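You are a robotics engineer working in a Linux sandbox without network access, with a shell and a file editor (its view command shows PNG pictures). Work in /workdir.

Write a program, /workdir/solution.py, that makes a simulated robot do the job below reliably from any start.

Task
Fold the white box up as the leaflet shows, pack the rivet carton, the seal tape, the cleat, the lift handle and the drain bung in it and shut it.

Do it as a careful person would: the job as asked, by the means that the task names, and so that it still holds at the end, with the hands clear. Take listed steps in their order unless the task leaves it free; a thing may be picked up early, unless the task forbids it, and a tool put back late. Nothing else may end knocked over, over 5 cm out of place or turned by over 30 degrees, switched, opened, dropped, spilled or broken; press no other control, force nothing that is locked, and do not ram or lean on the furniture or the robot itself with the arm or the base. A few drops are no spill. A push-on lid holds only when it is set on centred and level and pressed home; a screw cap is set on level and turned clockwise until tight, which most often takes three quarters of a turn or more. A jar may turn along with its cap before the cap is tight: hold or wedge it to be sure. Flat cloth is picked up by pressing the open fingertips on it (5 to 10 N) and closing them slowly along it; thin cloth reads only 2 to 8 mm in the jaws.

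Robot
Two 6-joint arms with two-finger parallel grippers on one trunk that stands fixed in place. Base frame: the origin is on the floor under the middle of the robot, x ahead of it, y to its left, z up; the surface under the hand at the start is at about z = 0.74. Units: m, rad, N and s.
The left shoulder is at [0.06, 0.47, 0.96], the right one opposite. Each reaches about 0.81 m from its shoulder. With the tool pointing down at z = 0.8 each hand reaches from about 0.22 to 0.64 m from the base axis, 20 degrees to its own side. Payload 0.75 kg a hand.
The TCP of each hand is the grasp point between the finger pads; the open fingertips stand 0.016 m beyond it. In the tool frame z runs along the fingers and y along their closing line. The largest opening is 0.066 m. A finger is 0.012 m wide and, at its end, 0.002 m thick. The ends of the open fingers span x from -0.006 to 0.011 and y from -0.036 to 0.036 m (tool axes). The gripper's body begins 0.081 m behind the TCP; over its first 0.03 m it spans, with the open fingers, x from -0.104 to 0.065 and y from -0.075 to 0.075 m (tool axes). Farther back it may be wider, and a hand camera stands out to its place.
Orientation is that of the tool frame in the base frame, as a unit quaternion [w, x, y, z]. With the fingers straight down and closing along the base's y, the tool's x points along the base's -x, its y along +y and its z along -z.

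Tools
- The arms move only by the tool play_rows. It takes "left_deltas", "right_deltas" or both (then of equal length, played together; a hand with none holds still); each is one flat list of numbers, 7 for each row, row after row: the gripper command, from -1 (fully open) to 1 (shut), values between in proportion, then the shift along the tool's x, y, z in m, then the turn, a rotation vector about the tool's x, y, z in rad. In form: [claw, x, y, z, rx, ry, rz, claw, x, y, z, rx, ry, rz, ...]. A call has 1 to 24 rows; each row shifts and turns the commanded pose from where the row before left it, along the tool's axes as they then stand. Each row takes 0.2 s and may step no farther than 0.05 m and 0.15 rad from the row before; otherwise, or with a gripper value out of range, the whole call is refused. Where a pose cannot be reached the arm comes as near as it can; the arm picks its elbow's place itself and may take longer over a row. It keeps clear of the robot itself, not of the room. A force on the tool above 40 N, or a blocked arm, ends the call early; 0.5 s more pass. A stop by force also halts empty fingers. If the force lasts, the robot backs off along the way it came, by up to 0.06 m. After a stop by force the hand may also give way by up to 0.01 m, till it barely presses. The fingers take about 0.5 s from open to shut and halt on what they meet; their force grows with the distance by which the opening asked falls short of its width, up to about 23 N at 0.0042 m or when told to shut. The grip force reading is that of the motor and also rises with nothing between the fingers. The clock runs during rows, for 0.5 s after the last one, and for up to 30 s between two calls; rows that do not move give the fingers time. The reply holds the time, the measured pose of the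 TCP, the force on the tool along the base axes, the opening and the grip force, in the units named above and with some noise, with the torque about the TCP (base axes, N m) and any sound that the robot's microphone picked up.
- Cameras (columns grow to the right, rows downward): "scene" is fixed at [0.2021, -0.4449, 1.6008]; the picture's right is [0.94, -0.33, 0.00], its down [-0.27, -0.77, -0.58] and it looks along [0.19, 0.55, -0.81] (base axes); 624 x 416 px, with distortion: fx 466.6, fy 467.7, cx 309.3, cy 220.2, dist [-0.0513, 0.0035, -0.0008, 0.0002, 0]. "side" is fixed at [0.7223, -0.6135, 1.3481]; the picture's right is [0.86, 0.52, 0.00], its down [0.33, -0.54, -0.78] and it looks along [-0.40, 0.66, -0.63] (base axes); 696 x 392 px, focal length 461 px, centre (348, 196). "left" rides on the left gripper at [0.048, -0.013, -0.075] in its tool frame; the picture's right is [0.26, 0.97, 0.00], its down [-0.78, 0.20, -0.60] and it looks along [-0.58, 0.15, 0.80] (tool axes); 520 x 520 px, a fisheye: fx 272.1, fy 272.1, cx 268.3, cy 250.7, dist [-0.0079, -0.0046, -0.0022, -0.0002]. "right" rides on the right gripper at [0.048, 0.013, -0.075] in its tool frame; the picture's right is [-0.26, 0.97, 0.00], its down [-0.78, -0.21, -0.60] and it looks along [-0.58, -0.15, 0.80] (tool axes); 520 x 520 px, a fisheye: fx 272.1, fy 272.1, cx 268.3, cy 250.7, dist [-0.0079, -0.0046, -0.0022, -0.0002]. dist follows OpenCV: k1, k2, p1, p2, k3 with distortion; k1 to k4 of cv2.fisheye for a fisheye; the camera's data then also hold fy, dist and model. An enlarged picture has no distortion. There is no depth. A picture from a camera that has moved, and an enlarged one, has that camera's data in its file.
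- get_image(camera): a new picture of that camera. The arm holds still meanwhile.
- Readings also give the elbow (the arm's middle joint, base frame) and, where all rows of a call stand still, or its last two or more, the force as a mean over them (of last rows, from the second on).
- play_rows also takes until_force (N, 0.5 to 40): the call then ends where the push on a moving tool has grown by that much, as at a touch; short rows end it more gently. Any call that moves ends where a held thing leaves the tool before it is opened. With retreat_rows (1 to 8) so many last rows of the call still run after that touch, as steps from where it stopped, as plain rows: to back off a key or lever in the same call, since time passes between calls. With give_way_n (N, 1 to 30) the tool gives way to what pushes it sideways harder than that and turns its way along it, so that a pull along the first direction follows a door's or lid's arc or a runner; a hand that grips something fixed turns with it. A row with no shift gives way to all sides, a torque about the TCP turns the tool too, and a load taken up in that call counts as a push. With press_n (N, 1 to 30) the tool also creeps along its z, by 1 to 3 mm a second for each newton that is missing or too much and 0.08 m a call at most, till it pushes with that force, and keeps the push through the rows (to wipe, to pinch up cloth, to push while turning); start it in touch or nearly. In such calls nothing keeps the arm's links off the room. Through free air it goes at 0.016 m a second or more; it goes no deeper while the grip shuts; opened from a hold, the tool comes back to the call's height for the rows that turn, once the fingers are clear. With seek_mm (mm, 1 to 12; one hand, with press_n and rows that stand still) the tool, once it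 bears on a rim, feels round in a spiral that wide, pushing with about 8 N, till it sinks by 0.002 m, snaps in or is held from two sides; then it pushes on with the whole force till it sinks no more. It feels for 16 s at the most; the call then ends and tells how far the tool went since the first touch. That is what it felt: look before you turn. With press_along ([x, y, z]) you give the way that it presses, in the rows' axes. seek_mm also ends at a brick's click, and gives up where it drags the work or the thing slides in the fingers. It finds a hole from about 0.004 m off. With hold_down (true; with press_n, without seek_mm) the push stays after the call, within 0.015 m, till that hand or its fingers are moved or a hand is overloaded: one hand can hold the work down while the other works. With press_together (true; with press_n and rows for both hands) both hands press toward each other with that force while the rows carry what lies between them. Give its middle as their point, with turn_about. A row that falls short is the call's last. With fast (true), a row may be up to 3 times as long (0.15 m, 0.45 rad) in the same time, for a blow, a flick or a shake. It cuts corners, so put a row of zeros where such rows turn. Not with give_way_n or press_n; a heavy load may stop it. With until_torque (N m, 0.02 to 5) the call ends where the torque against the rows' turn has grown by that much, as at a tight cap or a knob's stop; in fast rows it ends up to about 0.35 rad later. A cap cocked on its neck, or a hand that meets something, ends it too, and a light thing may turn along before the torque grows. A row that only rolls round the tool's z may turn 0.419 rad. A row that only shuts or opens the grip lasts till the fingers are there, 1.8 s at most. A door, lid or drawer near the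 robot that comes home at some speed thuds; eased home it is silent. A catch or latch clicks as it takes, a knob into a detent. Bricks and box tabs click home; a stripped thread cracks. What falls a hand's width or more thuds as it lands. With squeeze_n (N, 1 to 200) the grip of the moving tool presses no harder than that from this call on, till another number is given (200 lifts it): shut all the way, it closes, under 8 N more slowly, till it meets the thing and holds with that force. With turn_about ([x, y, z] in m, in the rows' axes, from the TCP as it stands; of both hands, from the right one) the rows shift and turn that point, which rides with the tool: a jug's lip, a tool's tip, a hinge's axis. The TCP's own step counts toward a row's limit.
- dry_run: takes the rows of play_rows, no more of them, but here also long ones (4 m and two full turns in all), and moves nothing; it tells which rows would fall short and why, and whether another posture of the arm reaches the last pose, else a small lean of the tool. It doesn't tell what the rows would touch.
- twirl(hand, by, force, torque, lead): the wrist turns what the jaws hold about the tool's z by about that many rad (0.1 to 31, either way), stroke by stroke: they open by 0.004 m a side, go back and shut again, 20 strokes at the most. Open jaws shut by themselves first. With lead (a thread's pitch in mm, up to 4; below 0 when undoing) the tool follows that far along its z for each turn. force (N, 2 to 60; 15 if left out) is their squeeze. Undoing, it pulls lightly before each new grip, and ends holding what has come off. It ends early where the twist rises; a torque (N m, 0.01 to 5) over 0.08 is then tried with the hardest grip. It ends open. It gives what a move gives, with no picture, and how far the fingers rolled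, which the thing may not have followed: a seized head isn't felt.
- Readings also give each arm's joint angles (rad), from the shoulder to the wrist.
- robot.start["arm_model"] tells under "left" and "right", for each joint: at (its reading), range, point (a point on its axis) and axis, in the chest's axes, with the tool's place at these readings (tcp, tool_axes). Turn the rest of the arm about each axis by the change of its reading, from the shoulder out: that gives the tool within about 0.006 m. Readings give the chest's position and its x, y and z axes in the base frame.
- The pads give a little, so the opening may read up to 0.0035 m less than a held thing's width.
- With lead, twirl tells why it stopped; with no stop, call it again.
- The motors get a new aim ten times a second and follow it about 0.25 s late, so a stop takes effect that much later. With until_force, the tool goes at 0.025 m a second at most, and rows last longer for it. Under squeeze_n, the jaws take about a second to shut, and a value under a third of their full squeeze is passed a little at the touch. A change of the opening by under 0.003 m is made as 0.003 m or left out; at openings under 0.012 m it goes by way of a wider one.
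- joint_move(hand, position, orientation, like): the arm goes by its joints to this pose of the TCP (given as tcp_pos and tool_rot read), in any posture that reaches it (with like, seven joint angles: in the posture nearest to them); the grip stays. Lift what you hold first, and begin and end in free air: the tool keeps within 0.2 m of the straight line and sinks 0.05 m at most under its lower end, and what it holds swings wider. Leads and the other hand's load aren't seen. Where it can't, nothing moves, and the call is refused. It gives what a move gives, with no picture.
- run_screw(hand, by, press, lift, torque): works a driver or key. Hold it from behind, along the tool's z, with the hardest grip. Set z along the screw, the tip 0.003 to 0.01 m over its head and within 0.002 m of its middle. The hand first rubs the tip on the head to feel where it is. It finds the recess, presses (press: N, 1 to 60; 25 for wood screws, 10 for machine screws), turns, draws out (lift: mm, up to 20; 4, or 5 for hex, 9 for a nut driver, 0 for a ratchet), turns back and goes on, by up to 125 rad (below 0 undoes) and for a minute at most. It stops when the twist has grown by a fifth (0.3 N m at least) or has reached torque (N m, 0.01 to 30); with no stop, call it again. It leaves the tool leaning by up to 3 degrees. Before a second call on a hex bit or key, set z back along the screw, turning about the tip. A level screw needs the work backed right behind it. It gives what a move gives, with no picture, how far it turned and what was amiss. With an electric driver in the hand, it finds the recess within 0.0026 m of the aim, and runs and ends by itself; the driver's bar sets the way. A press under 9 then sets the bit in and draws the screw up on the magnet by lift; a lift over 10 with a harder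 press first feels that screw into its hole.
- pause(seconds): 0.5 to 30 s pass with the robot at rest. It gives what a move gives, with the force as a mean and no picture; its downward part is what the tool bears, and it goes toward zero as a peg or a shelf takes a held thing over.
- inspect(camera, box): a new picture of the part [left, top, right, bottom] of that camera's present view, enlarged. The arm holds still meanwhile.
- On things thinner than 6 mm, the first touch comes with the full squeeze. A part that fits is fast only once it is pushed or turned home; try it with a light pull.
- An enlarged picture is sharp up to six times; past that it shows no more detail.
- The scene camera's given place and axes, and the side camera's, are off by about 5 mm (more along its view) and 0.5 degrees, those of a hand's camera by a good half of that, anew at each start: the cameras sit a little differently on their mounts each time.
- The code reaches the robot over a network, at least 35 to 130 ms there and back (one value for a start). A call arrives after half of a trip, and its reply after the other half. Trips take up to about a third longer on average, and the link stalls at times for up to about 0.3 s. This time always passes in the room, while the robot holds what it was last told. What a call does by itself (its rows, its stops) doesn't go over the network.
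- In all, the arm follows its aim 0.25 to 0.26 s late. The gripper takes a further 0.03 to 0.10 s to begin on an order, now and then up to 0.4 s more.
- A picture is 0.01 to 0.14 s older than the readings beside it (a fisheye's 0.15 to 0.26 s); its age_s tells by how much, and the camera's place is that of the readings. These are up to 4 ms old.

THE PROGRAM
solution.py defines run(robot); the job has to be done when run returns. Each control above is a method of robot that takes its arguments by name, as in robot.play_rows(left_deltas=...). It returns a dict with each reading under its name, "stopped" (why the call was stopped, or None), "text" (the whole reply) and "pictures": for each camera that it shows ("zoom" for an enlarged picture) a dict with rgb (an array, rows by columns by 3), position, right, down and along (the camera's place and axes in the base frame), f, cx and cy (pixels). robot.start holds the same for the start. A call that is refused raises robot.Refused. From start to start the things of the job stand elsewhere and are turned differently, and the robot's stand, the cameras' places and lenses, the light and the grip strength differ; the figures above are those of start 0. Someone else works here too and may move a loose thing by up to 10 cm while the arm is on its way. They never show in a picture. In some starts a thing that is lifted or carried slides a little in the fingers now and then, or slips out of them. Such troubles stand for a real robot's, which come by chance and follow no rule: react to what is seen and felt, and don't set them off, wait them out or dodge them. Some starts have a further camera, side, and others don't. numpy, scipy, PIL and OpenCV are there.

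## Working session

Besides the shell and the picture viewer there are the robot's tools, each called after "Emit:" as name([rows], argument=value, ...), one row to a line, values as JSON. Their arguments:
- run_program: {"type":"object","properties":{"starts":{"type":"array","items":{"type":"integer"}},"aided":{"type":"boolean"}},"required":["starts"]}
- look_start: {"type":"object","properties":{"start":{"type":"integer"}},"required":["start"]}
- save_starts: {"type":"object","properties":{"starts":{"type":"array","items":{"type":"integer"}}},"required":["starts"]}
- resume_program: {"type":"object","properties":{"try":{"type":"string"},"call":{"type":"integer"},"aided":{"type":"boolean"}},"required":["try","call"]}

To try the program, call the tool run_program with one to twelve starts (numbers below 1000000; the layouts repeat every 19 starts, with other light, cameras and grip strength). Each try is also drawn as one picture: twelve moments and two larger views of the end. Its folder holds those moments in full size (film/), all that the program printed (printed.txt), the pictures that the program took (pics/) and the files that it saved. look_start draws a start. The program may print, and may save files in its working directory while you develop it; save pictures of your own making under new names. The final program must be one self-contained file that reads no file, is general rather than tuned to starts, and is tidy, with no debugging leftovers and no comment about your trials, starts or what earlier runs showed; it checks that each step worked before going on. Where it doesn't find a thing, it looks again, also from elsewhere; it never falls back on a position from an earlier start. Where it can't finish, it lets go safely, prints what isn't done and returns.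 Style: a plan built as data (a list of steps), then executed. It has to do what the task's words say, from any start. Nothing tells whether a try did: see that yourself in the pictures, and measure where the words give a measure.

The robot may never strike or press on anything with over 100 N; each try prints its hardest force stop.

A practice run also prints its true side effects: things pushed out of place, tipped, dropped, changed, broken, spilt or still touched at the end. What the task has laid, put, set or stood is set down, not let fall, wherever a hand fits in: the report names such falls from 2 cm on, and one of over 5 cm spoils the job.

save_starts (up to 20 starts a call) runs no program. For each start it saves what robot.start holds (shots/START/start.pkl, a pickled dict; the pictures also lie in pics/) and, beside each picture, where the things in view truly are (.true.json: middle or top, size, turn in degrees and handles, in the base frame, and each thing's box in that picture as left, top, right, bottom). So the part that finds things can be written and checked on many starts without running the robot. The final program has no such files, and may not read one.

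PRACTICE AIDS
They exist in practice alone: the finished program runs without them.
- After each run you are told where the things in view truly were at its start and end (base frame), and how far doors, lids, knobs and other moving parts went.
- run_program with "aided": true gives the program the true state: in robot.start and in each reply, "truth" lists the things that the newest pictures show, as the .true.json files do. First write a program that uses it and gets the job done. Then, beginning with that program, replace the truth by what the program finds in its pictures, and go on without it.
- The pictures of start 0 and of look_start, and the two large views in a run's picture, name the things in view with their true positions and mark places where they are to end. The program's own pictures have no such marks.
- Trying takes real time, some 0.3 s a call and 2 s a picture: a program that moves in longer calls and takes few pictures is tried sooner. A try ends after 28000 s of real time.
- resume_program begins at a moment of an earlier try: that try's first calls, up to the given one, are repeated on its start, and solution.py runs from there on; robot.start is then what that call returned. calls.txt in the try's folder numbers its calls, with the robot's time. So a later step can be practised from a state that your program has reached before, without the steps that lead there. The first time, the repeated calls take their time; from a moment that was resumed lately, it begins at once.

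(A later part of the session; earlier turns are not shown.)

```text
truly, at the end (base frame, m): white box middle [0.36, 0.072, 0.741], turned -13.0 degrees; rivet carton middle [0.387, 0.061, 0.753], turned 76.0 degrees; white box inside top [0.36, 0.074, 0.743], turned -13.0 degrees; seal tape middle [0.337, 0.05, 0.752], turned -35.0 degrees; cleat middle [0.297, 0.082, 0.752], turned -103.0 degrees; lift handle middle [0.423, 0.059, 0.753], turned 77.0 degrees; drain bung middle [0.344, 0.102, 0.753], turned 77.0 degrees; lamp rocker middle [0.37, -0.38, 0.759], turned -87.0 degrees; lamp rocker middle [0.37, -0.436, 0.759], turned -94.0 degrees; lamp rocker middle [0.37, -0.492, 0.759], turned -88.0 degrees; horn rocker middle [0.37, -0.548, 0.759], turned -92.0 degrees; voltmeter middle [0.455, -0.395, 0.754], turned -86.0 degrees; power outlet barrel middle [0.455, -0.47, 0.76], turned -90.0 degrees; main switch grip middle [0.455, -0.538, 0.756], turned -96.0 degrees; cube relay middle [0.53, -0.405, 0.758], turned -85.0 degrees; cube relay middle [0.53, -0.471, 0.758], turned -93.0 degrees
truly, parts that move: white box left side turns from 90 (shut) to 0 (open) degrees: 0 at the start, 0 to 147.3 on the way, 89.1 at the end; white box left back ear turns from 90 (shut) to 0 (open) degrees: 0 at the start, -25.2 to 155.9 on the way, 86.8 at the end; white box left front ear turns from 90 (shut) to 0 (open) degrees: -0 at the start, -24.9 to 153.7 on the way, 89.6 at the end; white box back wall turns from 90 (shut) to 0 (open) degrees: -0 at the start, -1 to 90.5 on the way, 87.5 at the end; white box front wall turns from 90 (shut) to 0 (open) degrees: -0 at the start, -2.3 to 90.5 on the way, 89.4 at the end; white box wall top turns from 90 (shut) to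 0 (open) degrees: -0 at the start, -0.1 to 97.3 on the way, 89.2 at the end; white box inner wall turns from 90 (shut) to 0 (open) degrees: -0 at the start, -0 to 110.3 on the way, 90 at the end; white box right side turns from 90 (shut) to 0 (open) degrees: 0 at the start, -0.1 to 148.5 on the way, 89.7 at the end
Done: find the blank and the things
Done: fold the far side up
Done: fold the near side up
Done: fold the near back ear in
Done: fold the far back ear in
Done: fold the far front ear in
Done: fold the near front ear in
Done: raise the front wall
Done: roll the inner wall over
Done: press the tabs home
Done: lift the lid off the table
Done: fold the far wing
Done: crease the far wing
Done: fold the near wing
Done: crease the near wing
Done: fold the flap
Done: bring the tray near the things
Done: pack the rivet carton
Done: pack the seal tape
Done: pack the cleat
Done: pack the lift handle
Done: pack the drain bung
Done: shut the lid
Done: take the hands away

start 351: the program ran to its end; ended at 1283 s after 713 calls; force stops 0; side effects: none; picture: runs/129_start351/film.png
truly, at the start (base frame, m): white box middle [0.275, 0.279, 0.741], turned -27.0 degrees; rivet carton middle [0.364, -0.12, 0.75], turned 20.0 degrees; white box inside top [0.276, 0.28, 0.743], turned -27.0 degrees; seal tape middle [0.525, -0.033, 0.749], turned 166.0 degrees; cleat middle [0.623, 0.073, 0.749], turned -3.0 degrees; lift handle middle [0.476, 0.068, 0.75], turned 15.0 degrees; drain bung middle [0.353, 0.027, 0.75], turned 4.0 degrees; lamp rocker middle [0.32, -0.18, 0.759], turned -87.0 degrees; white box right front ear middle [0.342, 0.13, 0.741], turned to -0.0 degrees (shut 90.0, open 0.0); voltmeter middle [0.405, -0.195, 0.754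], turned -86.0 degrees; lamp rocker middle [0.32, -0.236, 0.759], turned -94.0 degrees; cube relay middle [0.48, -0.205, 0.758], turned -85.0 degrees; white box right side middle [0.388, 0.222, 0.741], turned to 0.0 degrees (shut 90.0, open 0.0); white box right back ear middle [0.433, 0.312, 0.741], turned to 0.0 degrees (shut 90.0, open 0.0); white box inner wall middle [0.205, 0.139, 0.741], turned to -0.0 degrees (shut 90.0, open 0.0); white box back wall middle [0.321, 0.369, 0.741], turned to -0.0 degrees (shut 90.0, open 0.0)
truly, at the end (base frame, m): white box middle [0.341, 0.2, 0.741], turned 15.0 degrees; rivet carton middle [0.37, 0.21, 0.753], turned -74.0 degrees; white box inside top [0.34, 0.202, 0.743], turned 15.0 degrees; seal tape middle [0.33, 0.17, 0.752], turned -103.0 degrees; cleat middle [0.279, 0.183, 0.752], turned 105.0 degrees; lift handle middle [0.407, 0.218, 0.753], turned 105.0 degrees; drain bung middle [0.312, 0.222, 0.753], turned 105.0 degrees; horn rocker middle [0.32, -0.348, 0.759], turned -92.0 degrees; lamp rocker middle [0.32, -0.292, 0.759], turned -88.0 degrees; main switch grip middle [0.405, -0.338, 0.756], turned -96.0 degrees; lamp rocker middle [0.32, -0.236, 0.759], turned -94.0 degrees; white box back wall middle [0.32, 0.275, 0.766], turned to 87.5 degrees (shut 90.0, open 0.0); power outlet barrel middle [0.405, -0.27, 0.76], turned -90.0 degrees; white box left back ear middle [0.25, 0.251, 0.766], turned to 89.4 degrees (shut 90.0, open 0.0); white box right back ear middle [0.393, 0.291, 0.766], turned to 89.4 degrees (shut 90.0, open 0.0); white box lid middle [0.339, 0.207, 0.789], turned to 93.4 degrees (shut 90.0, open 0.0)
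truly, parts that move: white box right front ear turns from 90 (shut) to 0 (open) degrees: -0 at the start, -41 to 150.9 on the way, 89.6 at the end; white box right side turns from 90 (shut) to 0 (open) degrees: 0 at the start, 0 to 152.2 on the way, 89.5 at the end; white box right back ear turns from 90 (shut) to 0 (open) degrees: 0 at the start, -41.4 to 153.7 on the way, 89.4 at the end; white box inner wall turns from 90 (shut) to 0 (open) degrees: -0 at the start, -0 to 109.8 on the way, 92.8 at the end; white box back wall turns from 90 (shut) to 0 (open) degrees: -0 at the start, -1 to 90.5 on the way, 87.5 at the end; white box left back ear turns from 90 (shut) to 0 (open) degrees: 0 at the start, -42.5 to 155.1 on the way, 89.4 at the end; white box left lid wing turns from 90 (shut) to 0 (open) degrees: 0 at the start, 0 to 164.2 on the way, 93.9 at the end; white box lid turns from 90 (shut) to 0 (open) degrees: 0 at the start, -8.3 to 93.4 on the way, 93.4 at the end
Done: find the blank and the things
Done: fold the far side up
Done: fold the near side up
Done: fold the near back ear in
Done: fold the far back ear in
Done: fold the far front ear in
Done: fold the near front ear in
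Done: raise the front wall
Done: roll the inner wall over
Done: press the tabs home
Done: lift the lid off the table
Done: fold the far wing
Done: crease the far wing
Done: fold the near wing
Done: crease the near wing (attempt 2)
Done: fold the flap
Done: bring the tray near the things
Done: pack the rivet carton
Done: pack the seal tape
Done: pack the cleat
Done: pack the lift handle
Done: pack the drain bung
Done: shut the lid
Done: take the hands away

start 352: the program ran to its end; ended at 1049 s after 568 calls; force stops 0; side effects: none; picture: runs/129_start352/film.png
truly, at the start (base frame, m): white box middle [0.361, 0.203, 0.741], turned 33.0 degrees; rivet carton middle [0.633, -0.126, 0.75], turned 114.0 degrees; white box inside top [0.36, 0.205, 0.743], turned 33.0 degrees; seal tape middle [0.407, -0.085, 0.749], turned -85.0 degrees; cleat middle [0.513, -0.008, 0.749], turned 67.0 degrees; lift handle middle [0.262, -0.1, 0.75], turned -104.0 degrees; drain bung middle [0.391, -0.158, 0.75], turned -30.0 degrees; white box front wall middle [0.416, 0.118, 0.741], turned to -0.0 degrees (shut 90.0, open 0.0); white box wall top middle [0.431, 0.095, 0.741], turned to -0.0 degrees (shut 90.0, open 0.0); white box inner wall middle [0.445, 0.071, 0.741], turned to -0.0 degrees (shut 90.0, open 0.0); white box right side middle [0.467, 0.271, 0.741], turned to 0.0 degrees (shut 90.0, open 0.0); white box back wall middle [0.306, 0.288, 0.741], turned to -0.0 degrees (shut 90.0, open 0.0); white box left side middle [0.255, 0.135, 0.741], turned to 0.0 degrees (shut 90.0, open 0.0); white box right front ear middle [0.522, 0.185, 0.741], turned to -0.0 degrees (shut 90.0, open 0.0); white box left front ear middle [0.31, 0.049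, 0.741], turned to -0.0 degrees (shut 90.0, open 0.0); lamp rocker middle [0.37, -0.33, 0.759], turned -87.0 degrees
truly, at the end (base frame, m): white box middle [0.328, 0.08, 0.741], turned -3.0 degrees; rivet carton middle [0.359, 0.081, 0.753], turned 88.0 degrees; white box inside top [0.329, 0.081, 0.743], turned -3.0 degrees; seal tape middle [0.306, 0.057, 0.752], turned 153.0 degrees; cleat middle [0.265, 0.079, 0.752], turned 87.0 degrees; lift handle middle [0.397, 0.08, 0.753], turned 88.0 degrees; drain bung middle [0.306, 0.11, 0.753], turned 88.0 degrees; lamp rocker middle [0.37, -0.386, 0.759], turned -94.0 degrees; lamp rocker middle [0.37, -0.442, 0.759], turned -88.0 degrees; lamp rocker middle [0.37, -0.33, 0.759], turned -87.0 degrees; horn rocker middle [0.37, -0.498, 0.759], turned -92.0 degrees; power outlet barrel middle [0.455, -0.42, 0.76], turned -90.0 degrees; voltmeter middle [0.455, -0.345, 0.754], turned -86.0 degrees; main switch grip middle [0.455, -0.488, 0.756], turned -96.0 degrees; cube relay middle [0.53, -0.421, 0.758], turned -93.0 degrees; cube relay middle [0.53, -0.355, 0.758], turned -85.0 degrees
truly, parts that move: white box front wall turns from 90 (shut) to 0 (open) degrees: -0 at the start, -3 to 90.6 on the way, 89.4 at the end; white box wall top turns from 90 (shut) to 0 (open) degrees: -0 at the start, -0.1 to 97.5 on the way, 89.5 at the end; white box inner wall turns from 90 (shut) to 0 (open) degrees: -0 at the start, -0 to 110 on the way, 89.7 at the end; white box right side turns from 90 (shut) to 0 (open) degrees: 0 at the start, 0 to 150 on the way, 89.9 at the end; white box back wall turns from 90 (shut) to 0 (open) degrees: -0 at the start, -1.1 to 90.5 on the way, 87.5 at the end; white box left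 side turns from 90 (shut) to 0 (open) degrees: 0 at the start, 0 to 148.2 on the way, 89.1 at the end; white box right front ear turns from 90 (shut) to 0 (open) degrees: -0 at the start, -33.3 to 152.1 on the way, 89.6 at the end; white box left front ear turns from 90 (shut) to 0 (open) degrees: -0 at the start, -27.7 to 153.2 on the way, 89.6 at the end
Done: find the blank and the things
Done: fold the far side up
Done: fold the near side up
Done: fold the near back ear in
Done: fold the far back ear in
Done: fold the far front ear in
Done: fold the near front ear in
Done: raise the front wall
Done: roll the inner wall over
Done: press the tabs home
Done: lift the lid off the table
Done: fold the far wing
Done: crease the far wing
Done: fold the near wing
Done: crease the near wing
Done: fold the flap
Done: bring the tray near the things
Done: pack the rivet carton
Done: pack the seal tape
Done: pack the cleat
Done: pack the lift handle
Done: pack the drain bung
Done: shut the lid
Done: take the hands away
```

```bash
cd /workdir && python3 - <<'E'
exec(open('dev/ed.py').read())
ed('job','''            if angles[0]: show(f"span''','''            show(f"span''',
'''        self.make_room(lambda box: [{"left": [side_span(box, s, 60, a) for a in (0, 25, 46)]}, side_hands(box, s)], rising=SIDES[s])
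''','''        self.make_room(lambda box: [{"left": [side_span(box, s, 60, a) for a in (0, 25, 46)]}, side_hands(box, s)],
                       rising=SIDES[s])
''')
E
python3 dev/final.py; cp solution.py /tmp/solution_130.py; cat dev/final.py; cat dev/tail.py; head -c 600 runs/129_start349/calls.txt; ls runs/129_start349/pics | tr '\n' ' ' | sed 's/.png//g' | cut -c1500-
```

```text
undefined set()
unused []
2208 lines; longest 133
import re,subprocess
src=''.join(open(f'dev/{n}.py').read() for n in open('dev/parts.txt').read().split())
src=re.sub(r'^ *(show|peek|compare|note_thing|note_place|print)\(.*\n','',src,flags=re.M)+open('dev/tail.py').read()
compile(src,'s','exec'); open('solution.py','w').write(src)
import ast,builtins
tree=ast.parse(src); names={n.id for n in ast.walk(tree) if isinstance(n,ast.Name) and isinstance(n.ctx,ast.Load)}
attrs={n.attr for n in ast.walk(tree) if isinstance(n,ast.Attribute)}
defs={n.name for n in ast.walk(tree) if isinstance(n,(ast.FunctionDef,ast.ClassDef))}
stored={n.id for n in ast.walk(tree) if isinstance(n,ast.Name) and isinstance(n.ctx,ast.Store)}
args={n.arg for n in ast.walk(tree) if isinstance(n,ast.arg)}
imps={(a.asname or a.name) for n in ast.walk(tree) if isinstance(n,(ast.Import,ast.ImportFrom)) for a in n.names}
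print('undefined',names-defs-stored-args-imps-set(dir(builtins))-{'error'})
print('unused',sorted(d for d in (defs|imps|stored|args)-names-attrs if not d.startswith('_') and d!='run'))
print(len(src.split('\n')),'lines; longest',max(map(len,src.split('\n'))))
ATTEMPTS = 5


def carry_out(job, step, args, creases):
    """Do a step; after trouble stand back, see how the box lies and try again. Gives the last trouble, if it never worked."""
    trouble = None
    for attempt in range(ATTEMPTS):
        job.attempt = attempt
        try:
            if attempt:
                job.stand_back()
                if job.box:
                    job.find_box(creases)
            step(job, *args)
            return None
        except (Trouble, job.rig.robot.Refused, ValueError) as error:
            trouble = error
    return trouble


def run(robot):
    job = Job(robot)
    for k, (what, *how) in enumerate(PLAN):
        trouble = carry_out(job, *how)
        if trouble:
            with contextlib.suppress(Trouble, robot.Refused):
                job.stand_back()
            print(f"Could not {what}: {trouble}.")
            print("Not done:", "; ".join(entry[0] for entry in PLAN[k:]))
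            return
        print("Done:", what + (f" (attempt {job.attempt + 1})" if job.attempt else ""))
1 2.3 s play_rows
2 2.4 s get_image
3 2.4 s get_image
4 5.0 s play_rows
5 5.0 s get_image
6 9.7 s play_rows
7 9.7 s get_image
8 14.1 s play_rows
9 14.2 s get_image
10 18.0 s play_rows
11 18.1 s get_image
12 21.5 s play_rows
13 21.5 s get_image
14 26.9 s play_rows
15 27.7 s play_rows
16 27.8 s get_image
17 31.4 s play_rows
18 31.4 s get_image
19 34.4 s play_rows
20 37.6 s play_rows
21 37.7 s get_image
22 40.9 s play_rows
23 41.0 s get_image
24 44.8 s play_rows
25 44.9 s get_image
26 49.5 s play_rows
27 49.5 s get_image
28 54.9 s play_rows
29 57.3 s play_rows
30 57.4 s get_image
31 60.0 s play_r56_zoom.json 256_zoom 262_zoom.json 262_zoom 263_left.json 263_left 264_zoom.json 264_zoom 273_zoom.json 273_zoom 274_left.json 274_left 275_zoom.json 275_zoom 280_zoom.json 280_zoom 281_left.json 281_left 282_zoom.json 282_zoom 302_zoom.json 302_zoom 303_right.json 303_right 304_zoom.json 304_zoom 313_zoom.json 313_zoom 314_right.json 314_right 315_zoom.json 315_zoom 323_zoom.json 323_zoom 324_left.json 324_left 325_zoom.json 325_zoom 333_zoom.json 333_zoom 334_left.json 334_left 335_zoom.json 335_zoom 338_zoom.json 338_zoom 339_left.json 339_left 340_zoom.json 340_zoom 348_zoom.json 348_zoom 349_left.json 349_left 350_zoom.json 350_zoom 352_zoom.json 352_zoom 353_left.json 353_left 354_zoom.json 354_zoom 361_zoom.json 361_zoom 362_left.json 362_left 363_zoom.json 363_zoom 372_zoom.json 372_zoom 373_left.json 373_left 374_zoom.json 374_zoom 378_zoom.json 378_zoom 379_right.json 379_right 380_zoom.json 380_zoom 387_zoom.json 387_zoom 388_left.json 388_left 389_zoom.json 389_zoom 396_zoom.json 396_zoom 397_left.json 397_left 398_zoom.json 398_zoom 402_zoom.json 402_zoom 403_left.json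 403_left 404_zoom.json 404_zoom 410_zoom.json 410_zoom 411_left.json 411_left 412_zoom.json 412_zoom 414_zoom.json 414_zoom 415_left.json 415_left 416_zoom.json 416_zoom 424_zoom.json 424_zoom 425_left.json 425_left 426_zoom.json 426_zoom 434_zoom.json 434_zoom 435_left.json 435_left 436_zoom.json 436_zoom 439_right.json 439_right 446_zoom.json 446_zoom 447_right.json 447_right 448_zoom.json 448_zoom 454_right.json 454_right 462_zoom.json 462_zoom 463_right.json 463_right 464_zoom.json 464_zoom 473_right.json 473_right 475_right.json 475_right 477_right.json 477_right 480_right.json 480_right 482_right.json 482_right 484_right.json 484_right 487_right.json 487_right 489_right.json 489_right 492_right.json 492_right 495_right.json 495_right 497_right.json 497_right 499_right.json 499_right 504_left.json 504_left 506_right.json 506_right 507_zoom.json 507_zoom 508_right.json 508_right 509_left.json 509_left 510_zoom.json 510_zoom 515_right.json 515_right 517_right.json 517_right 519_right.json 519_right 522_right.json 522_right 524_right.json 524_right 526_right.json 526_right 529_right.json 529_right 531_right.json 531_right 533_right.json 533_right 536_right.json 536_right 538_right.json 538_right 541_right.json 541_right 546_left.json 546_left 548_right.json 548_right 549_zoom.json 549_zoom 550_right.json 550_right 551_left.json 551_left 552_zoom.json 552_zoom 556_right.json 556_right 558_right.json 558_right 560_right.json 560_right 563_right.json 563_right 565_right.json 565_right 568_right.json 568_right 571_right.json 571_right 573_right.json 573_right 575_right.json 575_right 578_right.json 578_right 580_right.json 580_right 582_right.json 582_right 587_left.json 587_left 589_right.json 589_right 590_zoom.json 590_zoom 591_right.json 591_right 592_left.json 592_left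 593_zoom.json 593_zoom 598_right.json 598_right 600_right.json 600_right 602_right.json 602_right 605_right.json 605_right 607_right.json 607_right 609_right.json 609_right 612_right.json 612_right 614_right.json 614_right 616_right.json 616_right 619_right.json 619_right 621_right.json 621_right 623_right.json 623_right 629_left.json 629_left 631_right.json 631_right 632_zoom.json 632_zoom 633_right.json 633_right 634_left.json 634_left 635_zoom.json 635_zoom 639_right.json 639_right 641_right.json 641_right 643_right.json 643_right 646_right.json 646_right 648_right.json 648_right 650_right.json 650_right 653_right.json 653_right 655_right.json 655_right 667_right.json 667_right 673_zoom.json 673_zoom 674_right.json 674_right 675_zoom.json 675_zoom 682_right.json 682_right 689_zoom.json 689_zoom 690_right.json 690_right 691_zoom.json 691_zoom 698_right.json 698_right 705_zoom.json 705_zoom 706_right.json 706_right 707_zoom.json 707_zoom 715_zoom.json 715_zoom 716_right.json 716_right 717_left.json 717_left 718_zoom.json 718_zoom 734_zoom.json 734_zoom 735_left.json 735_left 736_zoom.json 736_zoom 
```

```bash
cd /workdir && cat dev/things.py dev/packing.py; sed -n 195,270p dev/moves.py
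```

```text
# ---------------------------------------------------------------- the things to pack and how they are seen
SEEN = 0.3


def ramp(x, zero, one):
    return np.clip((x - zero) / (one - zero), 0, 1).astype(np.float32)


def colours(view):
    """How much (0 to 1) each pixel is of each colour, judged against the table's wood."""
    r, g, b = np.log(cv2.GaussianBlur(view.rgb.astype(np.float32), (0, 0), 0.9) + 4).transpose(2, 0, 1)
    brown = (r - g > -0.08) & (r - g < 0.6) & (g - b > 0.12) & (g - b < 0.9) & (g > 3.8)
    if brown.sum() < 500:
        brown = g > 0
    brown &= r - b > np.percentile((r - b)[brown], 85) - 0.25
    red, blue, light = (c - np.median(c[brown]) for c in (r - g, b - g, g))
    cool, weight = blue - red, (brown & (np.abs(blue - red) < 0.2)).astype(np.float32)
    cool -= cv2.GaussianBlur(cool * weight, (0, 0), 16) / (cv2.GaussianBlur(weight, (0, 0), 16) + 0.05)
    return {"wood": ramp(np.abs(cool), 0.2, 0.1) * ramp(np.abs(red), 0.2, 0.12) * ramp(light, -1.1, -0.9),
            "blue": cv2.morphologyEx(ramp(cool, 0.75, 1.0) * ramp(light, -1.4, -1.0), cv2.MORPH_CLOSE, np.ones((13, 13))),
            "brass": cv2.morphologyEx(ramp(blue, -0.15, -0.45) * ramp(red, 0.45, 0.3), cv2.MORPH_CLOSE, np.ones((7, 7))),
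            "red": ramp(red, 0.25, 0.5), "cool": ramp(cool, 0.2, 0.45), "core": ramp(cool, 0.3, 0.15) * ramp(red, 0.45, 0.3),
            "steel": ramp(cool, 0.04, 0.2) * ramp(cool, 0.9, 0.7) * ramp(light, -0.8, -0.45),
            "grey": ramp(cool, 0.06, 0.22) * ramp(cool, 1.1, 0.9) * ramp(light, 0.1, -0.1),
            "dark": ramp(light - 0.8 * np.minimum(cool, 0.5), -0.45, -0.75) * ramp(cool, 1.1, 0.9) * ramp(cool, 0, 0.15)}


def clear_of_hand(view):
    """The pixels of a hand camera's picture that neither the open fingers nor the lens's rim cover."""
    mask, mount = np.zeros(view.rgb.shape[:2], np.uint8), view.mount
    cv2.circle(mask, view.c.astype(int), int(0.95 * view.f[0]), 1, -1)
    mask[int(view.c[1] + 0.7 * view.f[1]):] = 0
    for s in (-1, 1):
        corners = view.lens(((FINGER + [0, OPEN / 2, 0]) * [1, s, 1] - mount[:3, 3]) @ mount[:3, :3])
        cv2.fillConvexPoly(mask, cv2.convexHull(corners.astype(np.int32)), 0)
    return cv2.erode(mask, np.ones((9, 9))).astype(np.float32)


class Overhead:
    """Pictures from the hands, merged as if taken from straight above."""

    def __init__(self, views):
        self.views = [(v, colours(v), clear_of_hand(v)) for v in views]

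    def share(self, colour, grid, unseen=0.0):
        """How much of that colour lies at each point; near and steep views count most."""
        seen, total = 0.02 * unseen, 0.02
        for view, shades, clear in self.views:
            ray, px = view.t[:3, 3] - grid, view.project(grid)
            weight = (sample(clear, px) * ray[..., 2] ** 4 / (ray ** 2).sum(-1) ** 3).astype(np.float32)
            seen, total = seen + weight * sample(shades[colour], px), total + weight
        return seen / total


class Thing:
    """A thing to pack. In mm: its size; its parts (colour, height, then x, length and width, or for a round thing
    radius, thickness and side); its grip (x, height, width); its place in the box. Then how hard (N) it may be held."""

    def __init__(self, name, size, parts, grip, slot, squeeze):
        self.name, self.looks, self.squeeze, self.t = name, [(1.0, parts)], squeeze, None
        self.size, self.grip, self.slot = (np.array(a) / 1000 for a in (size, grip, slot))
        self.symmetry = 1 if self.round else 360 if grip[0] else 180

    def fell(self):
        """From now on it may lie on its side."""
        if self.name in ON_ITS_SIDE:
            parts, grip = ON_ITS_SIDE[self.name]
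            self.looks[1:], self.grip = [(0.75, parts)], np.array(grip) / 1000

    @property
    def round(self):
        return self.size[0] == self.size[1]

    @property
    def sure(self):
        """How well it must be seen from close by: much else on the table is grey."""
        return SEEN if any(part[0] in ("blue", "red") for _, parts in self.looks for part in parts) else 0.5

    def width(self, turn):
        return self.size[0] if turn % 180 == 90 else self.grip[2]

    def grips(self):
        """The ways (turn, lean, skew) to take it, the plainest first. A long thing swings into line in skew jaws."""
        long = self.size[0] > 0.06
        turns = range(0, 360, 15 if self.round else 180 if long else 90)
        ways = itertools.product(turns, range(-56, 57, 8), (-50, -25, 0, 25, 50) if long else [0])
        return sorted(ways, key=lambda way: abs(way[1]) + 2 * abs(way[2]) + 2000 * self.width(way[0]))

    def align(self, t):
        """Of the turns in which it looks the same, take the one nearest to t; tells whether it lies about there."""
        turns = np.radians(np.arange(0, 360, self.symmetry))
        self.t = max((self.t @ pose((0, 0, 0), rz(a)) for a in turns), key=lambda option: option[:3, 0] @ t[:3, 0])
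        return np.linalg.norm(difference(self.t, t) * [1, 1, 1, 0, 0, 0.08]) < 0.01

    def masks(self, parts, yaw, cell):
        """Weights on each of these parts, and on a band round them all."""
        x, y, _ = (table_grid((0, 0), round(0.064 / cell) * cell, cell, 0) @ rz(yaw) * 1000).transpose(2, 0, 1)
        if self.round:
            outs = [np.maximum(np.abs(np.hypot(x, y) - radius) - thick / 2, radius / 2 - x * way[0] - y * way[1])
                    for _, _, radius, thick, way in parts]
        else:
            outs = [np.maximum(np.abs(x - at) - length / 2, np.abs(y) - width / 2) for _, _, at, length, width in parts]
        out = np.min(outs, 0)
        return [m / m.sum() for m in [ramp(o, 1, -1) for o in outs] + [ramp(out, 2, 6) * ramp(out, 14, 9)]]

    def seek(self, parts, overhead, centre, half, cell, yaws):
        """How well (0 to 1) the thing is seen at its likeliest place near centre, and that place."""
        k = round(0.064 / cell)
        grid = table_grid(centre, round(half / cell + k) * cell, cell, TABLE)
        keys = [part[:2] for part in parts]
        layers = {key: overhead.share(key[0], grid + UP * key[1] / 1000) for key in set(keys)}
        table = np.maximum(*(overhead.share("wood", grid + UP * height) for height in (0.002, 0.018)))
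        best = (-1, None)
        for yaw in yaws:
            *on, beside = (np.maximum(cv2.matchTemplate(layer, mask, cv2.TM_CCORR), 0)
                           for layer, mask in zip([*map(layers.get, keys), table], self.masks(parts, yaw, cell)))
            _, score, _, (i, j) = cv2.minMaxLoc(np.prod(on, 0) ** (1 / len(on)) * beside ** 1.5)
            if score > best[0]:
                best = score, grid[j + k, i + k], yaw
        return best

    def find(self, overhead, centre, half):
        found = []
        for weight, parts in self.looks:
            _, p, yaw = self.seek(parts, overhead, centre, half, 0.002, np.radians(np.arange(0, 360, 6)))
            score, p, yaw = self.seek(parts, overhead, p, 0.006, 0.001, yaw + np.radians(np.arange(-8, 9)))
            found.append((weight * score, pose(p, rz(yaw))))
        return max(found, key=first)


THINGS = [
    ("rivet carton", (56, 38, 20), [("blue", 11, 0, 60, 41), ("cool", 11, -15, 30, 41), ("cool", 11, 15, 30, 41),
                                    ("cool", 1, 0, 54, 37), ("cool", 20, 0, 54, 37)], (0, 12, 38), (29, 0), 7),
    ("seal tape", (50, 50, 19), [(*part, way) for part in (("grey", 14, 19, 12), ("core", 19, 0, 18))
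                                 for way in ((1, 0), (0, 1), (-1, 0), (0, -1))], (0, 12, 50), (-24, -23), 12),
    ("cleat", (86, 18, 19), [("dark", 14, x, 28, 12) for x in (-29, 0, 29)], (0, 15, 12), (-63, 0), 20),
    ("lift handle", (94, 22, 22), [("steel", 18, -18, 36, 7), ("steel", 18, 18, 36, 7),
                                   ("steel", 2, -40, 13, 21), ("steel", 2, 40, 13, 21)], (0, 18, 8), (67, 0), 20),
    ("drain bung", (54, 38, 20), [("red", 10, -14, 24, 20), ("brass", 9, 23, 7, 36), ("brass", 9, 10, 20, 5)],
     (-10, 10, 20), (-21, 32), 15),
]
# Parts and grip after a fall. The cleat is then taken by one leg, as a fingertip would jam between the two.
ON_ITS_SIDE = {"cleat": ([("dark", 9, x, 28, 12) for x in (-29, 0, 29)], (11, 9, 15)),
               "lift handle": ([("steel", 6, x, 16, 5) for x in (-24, -8, 8, 24)], (0, 4, 8))}


# ---------------------------------------------------------------- planning how a thing gets into the box
class Packer:
    """Finds a hand, a grip and a place to set a thing down: in the box, or first at a handier spot on the table."""

    def __init__(self, rig, box, thing):
        self.rig, self.box, self.thing, self.balls = rig, box, thing, box_balls(box, 0.015)
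        self.ways = [(hand, grip) for grip in thing.grips() for hand in HANDS[::-1]]
        puts = {(hand, grip): max(((self.room(hand, grip, t), t) for t in slots(box, thing, grip[0])), key=first)
                for hand, grip in self.ways if grip[2] == 0 and thing.width(grip[0]) == thing.grip[2]}
        most = max(map(first, puts.values()))
        require(most > -0.004, f"no hand can set the {thing.name} into the box")
        self.into_box = {way: slot for way, (room, slot) in puts.items() if room > min(most - 0.001, 0)}

    def room(self, hand, grip, t):
        """The spare room of a hand at the thing, if that lay at t, and on its way up from there."""
        rig, goal = self.rig, grasp(self.thing, t, *grip)
        room = min(joint_room(rig.joints_for(hand, g)) for g in (goal, goal.but(UP * CARRY)))
        if room < -0.004:
            return room - 1
        q = rig.joints_for(hand, goal)
        if in_tray(self.box, t):
            gap = goal.gap - 0.01
            return min(rig.room(**{hand: goal}), tray_room(self.box, rig.cal.tool(hand, q), gap, body(hand, q, gap)))
        return min(room, rig.room(**{hand: goal}), apart(body(hand, q, goal.gap), self.balls) - 0.012)

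    def takes(self, ways, t):
        """These ways to take the thing at t with their room, the best first."""
        return sorted(((min(self.room(*way, t), 0.003), way) for way in ways), key=first, reverse=True)

    def spots(self):
        """Free places on the table, the nearest first."""
        spots = table_grid((0.45, -0.05), 0.2, 0.025, TABLE).reshape(-1, 3)
        for p in sorted(spots, key=lambda p: np.linalg.norm(p - self.thing.t[:3, 3])):
            ball = np.array([[*p, self.thing.size[0] / 2 + 0.012]])
            if p[0] > 0.29 and min(self.rig.ground.room(ball), apart(ball, self.balls)) > 0 and not in_tray(self.box, pose(p, DOWN)):
                yield from (pose(p, rz(yaw)) for yaw in np.radians(np.arange(0, 360, 30)))

    def plan(self):
        direct = self.takes(self.into_box, self.thing.t)[:1]
        takes = self.takes(self.ways, self.thing.t)
        if not direct or direct[0][0] < min(takes[0][0] - 0.004, 0):
            takes = [way for room, way in takes[:6] if room > max(takes[0][0] - 0.002, -0.02)]
            for t in self.spots() if takes else ():
                way = next(((hand, grip) for hand, grip in takes if self.room(hand, grip[:2], t) > 0), None)
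                if way and any(self.room(*onward, t) > 0.005 for onward in self.into_box):
                    return *way, t
        if direct and direct[0][0] > -0.02:
            return *direct[0][1], self.into_box[direct[0][1]]
        return self.fetch()

    def fetch(self):
        """A grip on the near end of a far thing, and a place to draw it to."""
        thing, options = self.thing, []
        for (hand, (turn, tilt, _)), skew, share in itertools.product(self.ways, (-28, -14, 0, 14, 28), (0.05, 0.3, 0.5)):
            if abs(tilt) >= 32 and (not skew or thing.width(turn) < 0.04):
                grip = turn, tilt, skew, share * min(thing.width(turn + 90), 0.04 if thing.round else 0.06)
                room = self.rig.rooms(**{hand: grasp(thing, thing.t, *grip)})
                room = min(room[hand + " joints"] + 0.008, room[hand + " table"] + 0.003, room[hand + " deck"],
                           0.2 * room[hand + " things"] + 0.007, 0.006)
                options.append((room - 0.002 * share - 0.00003 * abs(skew), hand, grip))
        room, hand, grip = max(options)
        require(room > -0.002, f"no hand can get at the {thing.name}")
        ends = [thing.t[:3, 3] - 0.06 * level(bearing(hand, thing.t[:3, 3]) + aside) for aside in (0, -20, 20, -40, 40)]
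        end = max(ends, key=lambda p: min(self.rig.ground.room(np.array([[*p, thing.size[0] / 2]])), 0))
        return hand, grip, pose(end, thing.t[:3, :3])
    """From well behind the leaning front wall till the inner wall hangs down inside.

    Where the inner wall is bent over already, it is the near finger that rights the front wall."""
    bent = max(box["top"] + box["inner"], 0)
    start, slack, short = (bent, 18, 12) if bent < 60 else (min(bent - 10, 90), 0, 0)
    upright = wall_roll(box, start, slack).but(push=(0, 0, 0))
    rising = [upright.but(p=swung(box, "front", upright, a).p) for a in np.linspace(min(box["front"], 60) - 112, -short, 5)]
    return ([rising[0].but(box.t[:3, :3] @ [0, -0.02, 0.028])] + rising
            + [wall_roll(box, a, slack) for a in np.linspace(start, 155, 11)])


def ridge_press(box, u, tilt, force):
    return pin(box, u, -73.5, tilt, -90, force, 40, 0).but(UP * 0.05)


def backed(goal, distance, gap=None):
    """The goal drawn back along the fingers."""
    return goal.but(-distance * goal.r[:, 2], gap=goal.gap if gap is None else gap, push=(0, 0, 0))


def grasp(thing, t, turn, tilt, skew=0, short=0):
    """The open jaws round a thing that lies at t; they are turned on it, lean along their faces and stop short of its middle."""
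    r = rz(np.radians(turn + skew)) @ ry(np.radians(tilt)) @ DOWN
    lowest = min(0.003, thing.grip[1] / 3)
    goal = Goal(UP * lowest, r, min(thing.width(turn) + 0.018 + 0.0007 * abs(skew), OPEN))
    depth = min((thing.grip[1] - resting(goal, 0).p[2]) / -r[2, 2], 0.012)
    spot = [thing.grip[0], 0, thing.grip[1]] + depth * r[:, 2] + short * np.sign(tilt) * level(turn)
    return goal.but(p=t[:3, :3] @ spot + t[:3, 3], r=t[:3, :3] @ r)


def slots(box, thing, turn):
    """The two ways round in which a thing lies at its place in the box."""
    yaw = -np.radians(turn) * thing.round
    return [box.t @ pose([*thing.slot, BOARD], rz(yaw + s * np.pi / 2)) for s in (-1, 1)]


def in_tray(box, t, margin=0.0):
    return (np.abs((inv(box.t) @ t)[:2, 3]) - margin < [0.1, 0.073]).all()


def lid_raise(box):
    """From behind the open lid till the back wall stands and the lid begins to fold."""
    if box["lid"] < 20:
        return ([lid_lift(box, box["back"], 15)] + [lid_lift(box, a) for a in np.linspace(box["back"], 90, 6)]
                + [lid_push(box, *a) for a in ((6, 100), (10, 60), (20, 58))])
    upright = lid_push(box, box["lid"], 60)
    return [upright.but(p=swung(box, "back", upright, a).p) for a in np.linspace(box["back"] - 115, 0, 7)]


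def look_down(hand, p, tilt):
    """A place to look down on the table at p from."""
    z = lean(tilt, bearing(hand, p))
    return Goal([*p[:2], TABLE] - 0.15 * z, aim(z, x=level(bearing(hand, p) + 180)), OPEN)


def bearing(hand, p):
    """The heading (degrees) from a shoulder to a point."""
    return np.degrees(np.arctan2(*(p[:2] - shoulder(hand)[:2])[::-1]))


def pad(box, hand, u, v, tilt, skew):
    """A light pin that leans away from the hand's shoulder."""
    heading = bearing(hand, box.t @ [u / 1000, v / 1000, 0, 1]) - np.degrees(box.yaw) + skew
    return pin(box, u, v, tilt, heading, 6.5, 30)


def slot_reach(box, hand, thing):
    return {hand: at(box, (*thing.slot * 1000, 6), lean(25 * (hand == "right"), 90), 270, thing.grip[2] * 1000 + 20)}
```

```bash
cd /workdir && P=runs/129_start349/pics; python3 dev/mont.py 4 520 $P/473_right.png $P/475_right.png $P/477_right.png $P/480_right.png $P/650_right.png $P/653_right.png $P/655_right.png $P/667_right.png
```

```text
(no output)
```

View /workdir/pics/a.png

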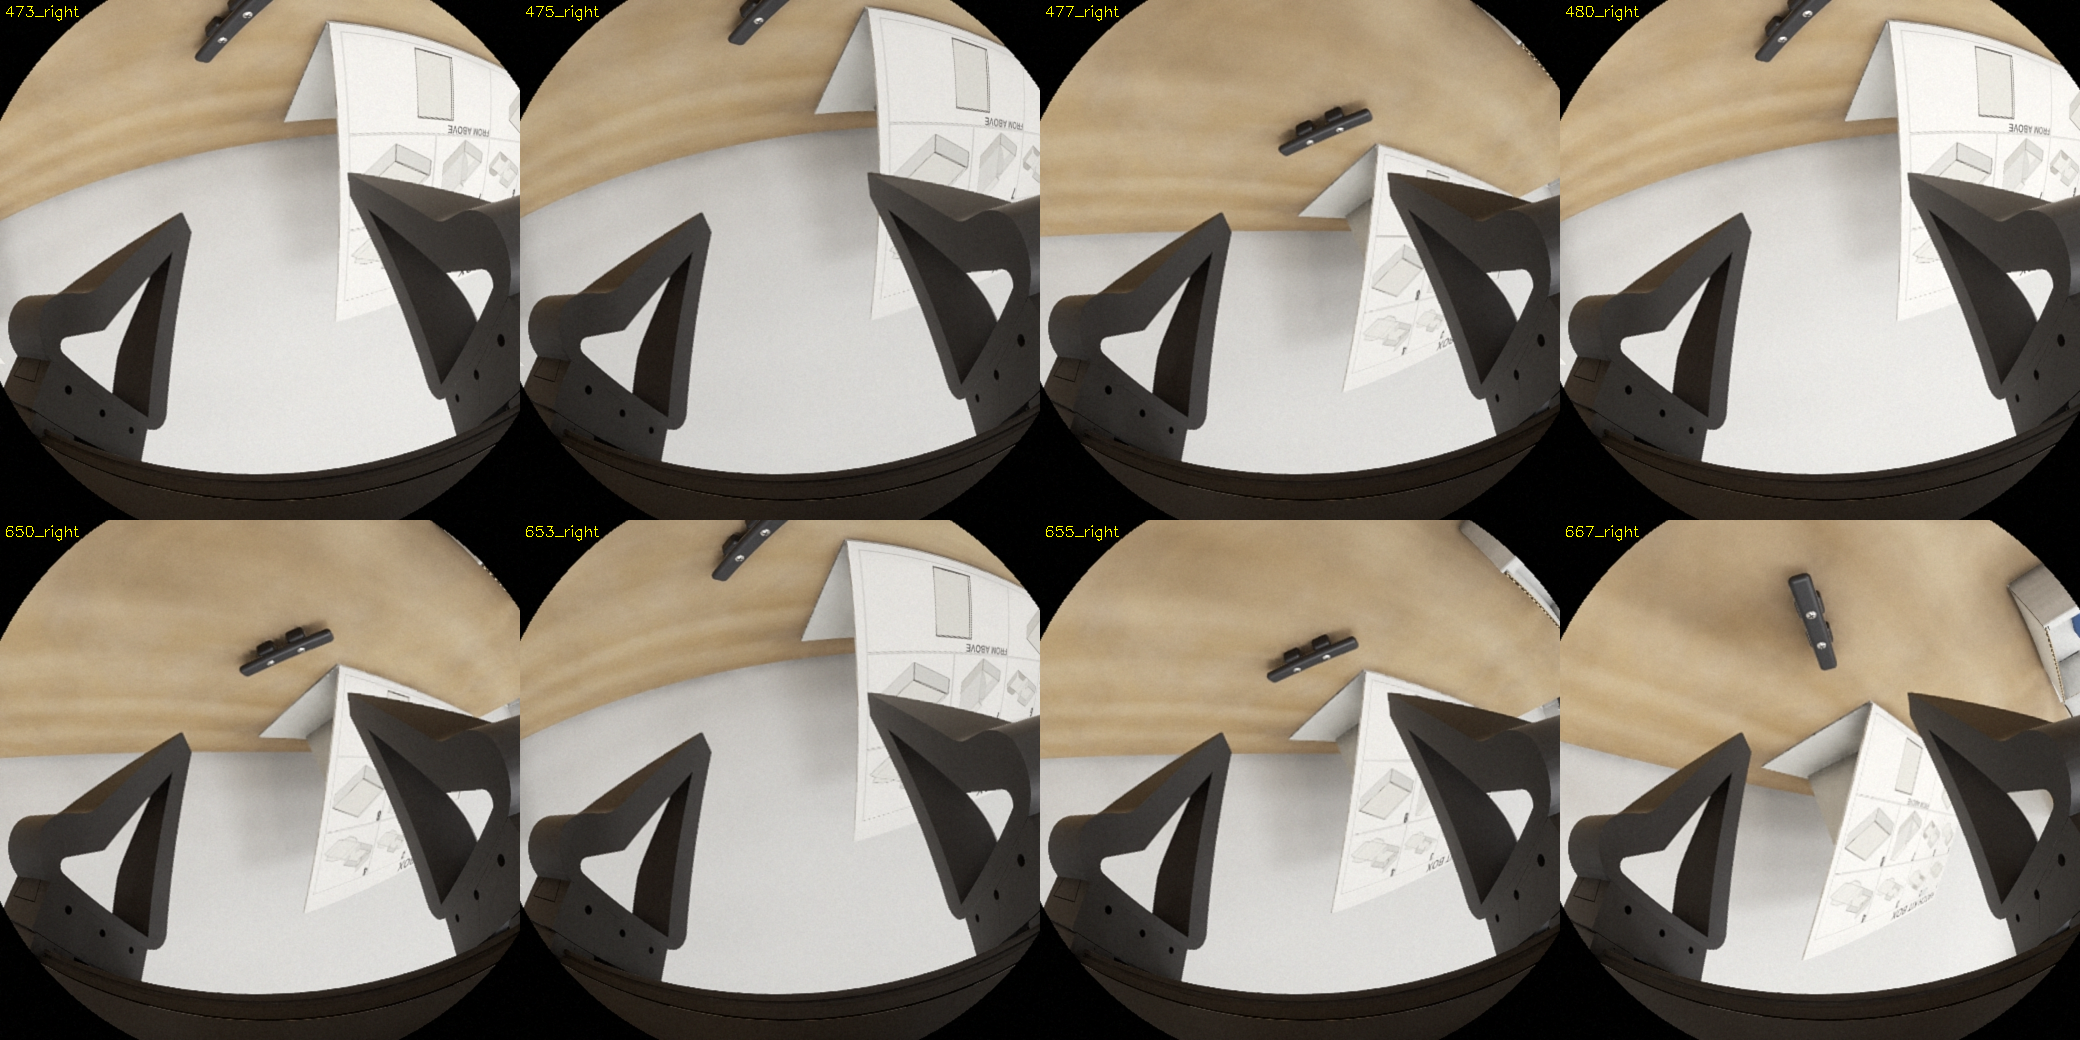

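```bash
cd /workdir && P=runs/129_start347/pics; ls $P/*.png | tail -19 | xargs -n1 basename | tr '\n' ' '; python3 dev/mont.py 4 520 $(ls $P/*right.png | tail -5 | head -4); sed -n '535,566p' runs/129_start347/calls.txt | tr '\n' ';' | sed 's/play_rows/p/g'
```

```text
552_right.png 559_zoom.png 560_right.png 561_zoom.png 568_right.png 584_left.png 592_zoom.png 593_left.png 594_zoom.png 608_zoom.png 609_left.png 610_zoom.png 613_zoom.png 614_right.png 615_left.png 616_zoom.png 633_zoom.png 634_left.png 635_zoom.png 535 927.9 s p;536 928.7 s p;537 929.8 s p;538 933.0 s p;539 934.5 s p;540 937.8 s p;541 937.9 s inspect;542 938.0 s get_image;543 938.0 s inspect;544 939.4 s p;545 940.2 s p;546 942.5 s p;547 944.9 s p;548 950.6 s p;549 952.1 s p;550 953.5 s p;551 954.3 s p;552 955.1 s p;553 956.4 s p;554 958.2 s p;555 960.8 s p;556 960.9 s inspect;557 960.9 s get_image;558 961.0 s inspect;559 966.1 s p;560 970.3 s p;561 970.4 s inspect;562 970.5 s get_image;563 970.5 s get_image;564 970.6 s inspect;565 972.9 s p;566 978.1 s p;
```

View /workdir/pics/a.png

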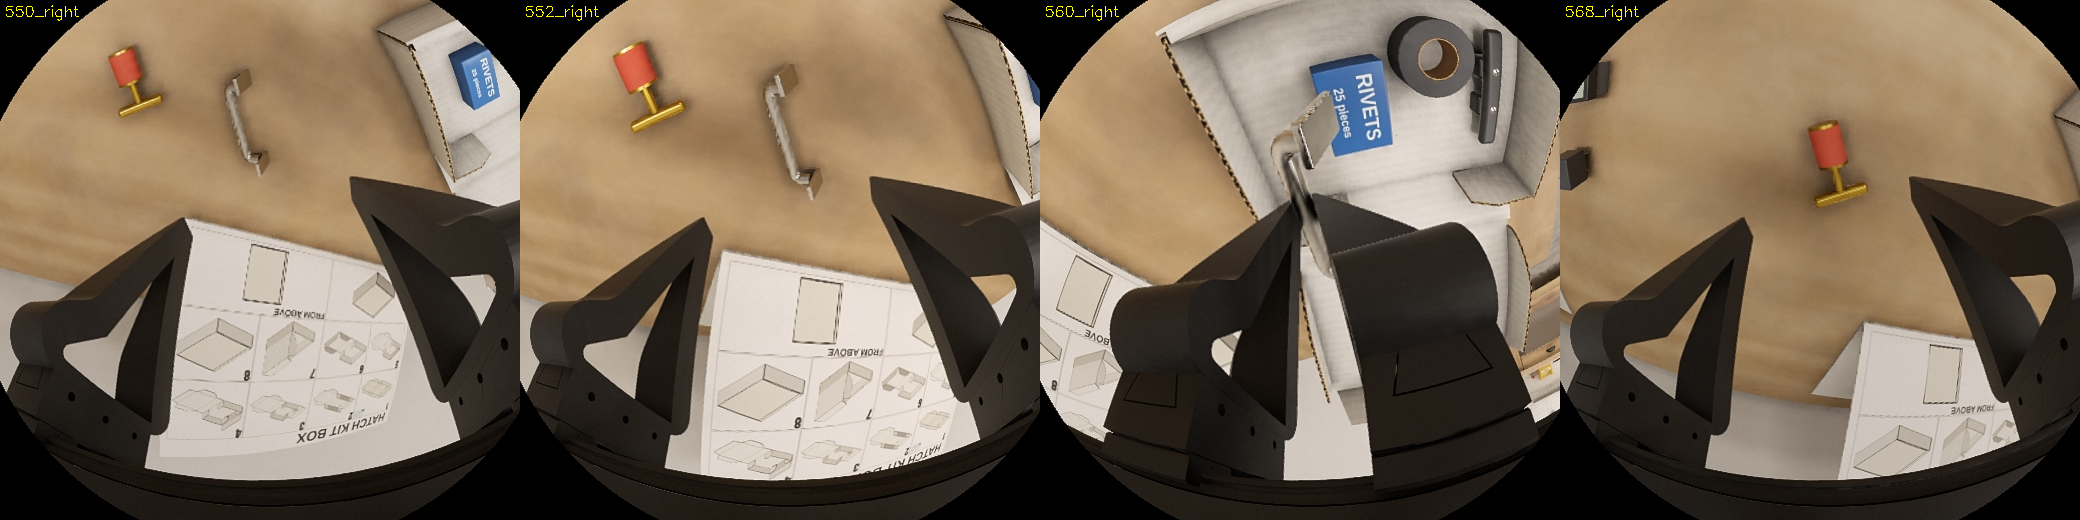

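```bash
cd /workdir && python3 - <<'E'
exec(open('dev/ed.py').read())
ed('job','''            hover = backed(grasp(thing, planned, *grip), 0.05, OPEN).but(UP * np.interp(grip[1], [-56, -20], [0.11, 0.04]))
''','''            hover = before_grasp(thing, planned, *grip)
''')
ed('moves','''def slots(box''','''def before_grasp(thing, t, turn, tilt, *rest):
    """A place above that grasp from which the hand's camera sees all of the thing, and steeply."""
    goal = backed(grasp(thing, t, turn, max(tilt, -40), *rest), 0.05, OPEN)
    return goal.but(UP * np.interp(tilt, [-40, -20], [0.075, 0.04]))


def slots(box''')
E
python3 dev/final.py; cp solution.py /tmp/solution_130.py; rm -rf /tmp/dev_ctx17; cp -r dev /tmp/dev_ctx17
cat > /tmp/h.py <<'E'
exec(open('/workdir/dev/load.py').read())
j,log=load('128_start333',40); rig=j.rig
th=j.things['cleat']; rng=np.random.default_rng(0); R=[]
while len(R)<600:
    t=pose([rng.uniform(.3,.7),rng.uniform(-.35,.1),TABLE],rz(rng.uniform(0,6.28))); h=rng.choice(HANDS); tilt=rng.choice([-48,-56]); g=(0,tilt,0)
    goal=grasp(th,t,*g)
    if min(joint_room(rig.joints_for(h,x)) for x in (goal,goal.but(UP*CARRY)))<-0.004 or rig.rooms(**{h:goal})[h+' deck']<0: continue
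    old=backed(goal,0.05,OPEN).but(UP*np.interp(tilt,[-56,-20],[.11,.04])); new=before_grasp(th,t,*g)
    def off(x):
        c=rig.cal.camera(h,rig.joints_for(h,x),rig.lenses[h].t); d=unit(t[:3,3]+UP*.014-c[:3,3]); return np.degrees(np.arccos(d@c[:3,2])),np.degrees(np.arcsin(-d[2]))
    R.append([*(1000*rig.rooms(**{h:x})[h+' joints'] for x in (old,new)),*off(old),*off(new),np.abs(rig.joints_for(h,new)-rig.joints_for(h,goal)).max()])
print(np.percentile(R,[0,5,50,95,100],axis=0).round(1))
E
python3 /tmp/h.py
```

```text
undefined set()
unused []
2214 lines; longest 133
[[-28.6  -2.5  43.1  47.8  36.6  50.7   0.2]
 [ -0.9   3.4  43.1  47.8  36.6  50.7   0.2]
 [ 21.4  21.9  43.2  49.4  36.6  50.7   0.5]
 [ 39.2  40.2  49.5  49.6  36.7  51.1   1.9]
 [ 45.8  48.9  49.7  51.5  36.7  51.1   2.6]]
```

```bash
cd /workdir && python3 - <<'E'
s=open('/tmp/h.py').read()
s=s[:s.index("    R.append(")]+'''    out=[]
    for x in (old,new):
        rig.goal[h]=x; st=[x]+[e[h] for e in rig.stations({h:[goal.but(UP*.028)]},0.1)]
        q=np.array([rig.joints_for(h,e) for e in st]); out+=[np.abs(np.diff(q,axis=0)).max(),np.abs(q[-1]-q[0]).max(),1000*min(joint_room(a) for a in q)]
    R.append(out)
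print(np.percentile(R,[0,2,10,50,90,98,100],axis=0).round(1)); R=np.array(R); print((R[:,[0,3]]>2).mean(0),(R[:,[0,3]]>1).mean(0))
'''
exec(s)
E
grep -n "def joint_room" -A12 dev/*.py | cut -d- -f3- | head -16
```

```text
[[  0.    0.2 -22.4   0.    0.1  -7.3]
 [  0.    0.2 -10.4   0.    0.1  -3.2]
 [  0.    0.2   0.5   0.    0.2   0.2]
 [  0.1   0.3  12.    0.1   0.4  11.7]
 [  0.1   0.5  24.2   0.4   1.4  23.7]
 [  0.2   0.7  28.9   0.7   2.   28.7]
 [  0.3   1.   31.7   1.2   2.6  31.7]]
[0. 0.] [0.   0.01]
dev/body.py:50:def joint_room(q):
    """How far (scaled to m) the joints are from their ends, from a stretched elbow and from a straight wrist."""
    return 0.06 * min((q - LIMITS[:, 0]).min() - 0.08, (LIMITS[:, 1] - q).min() - 0.08, q[2] - 0.55, q[4] - 0.2)


def box_balls(box, step=0.03):
    """Points along the panels' rims and over the floor."""
    ts = box.frames()[0]
    flat = [along_edges(np.c_[poly, np.zeros(len(poly))], [(k - 1, k) for k in range(len(poly))], step) for poly in OUTLINES]
    flat[0] = table_grid((0, 0), 0.1, 0.2 / round(0.2 / step), 0).reshape(-1, 3) * [1, 0.75, 0]
    points = np.vstack([p @ t[:3, :3].T + t[:3, 3] for p, t in zip(flat, ts)])
    return np.c_[points, np.zeros(len(points))]
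```

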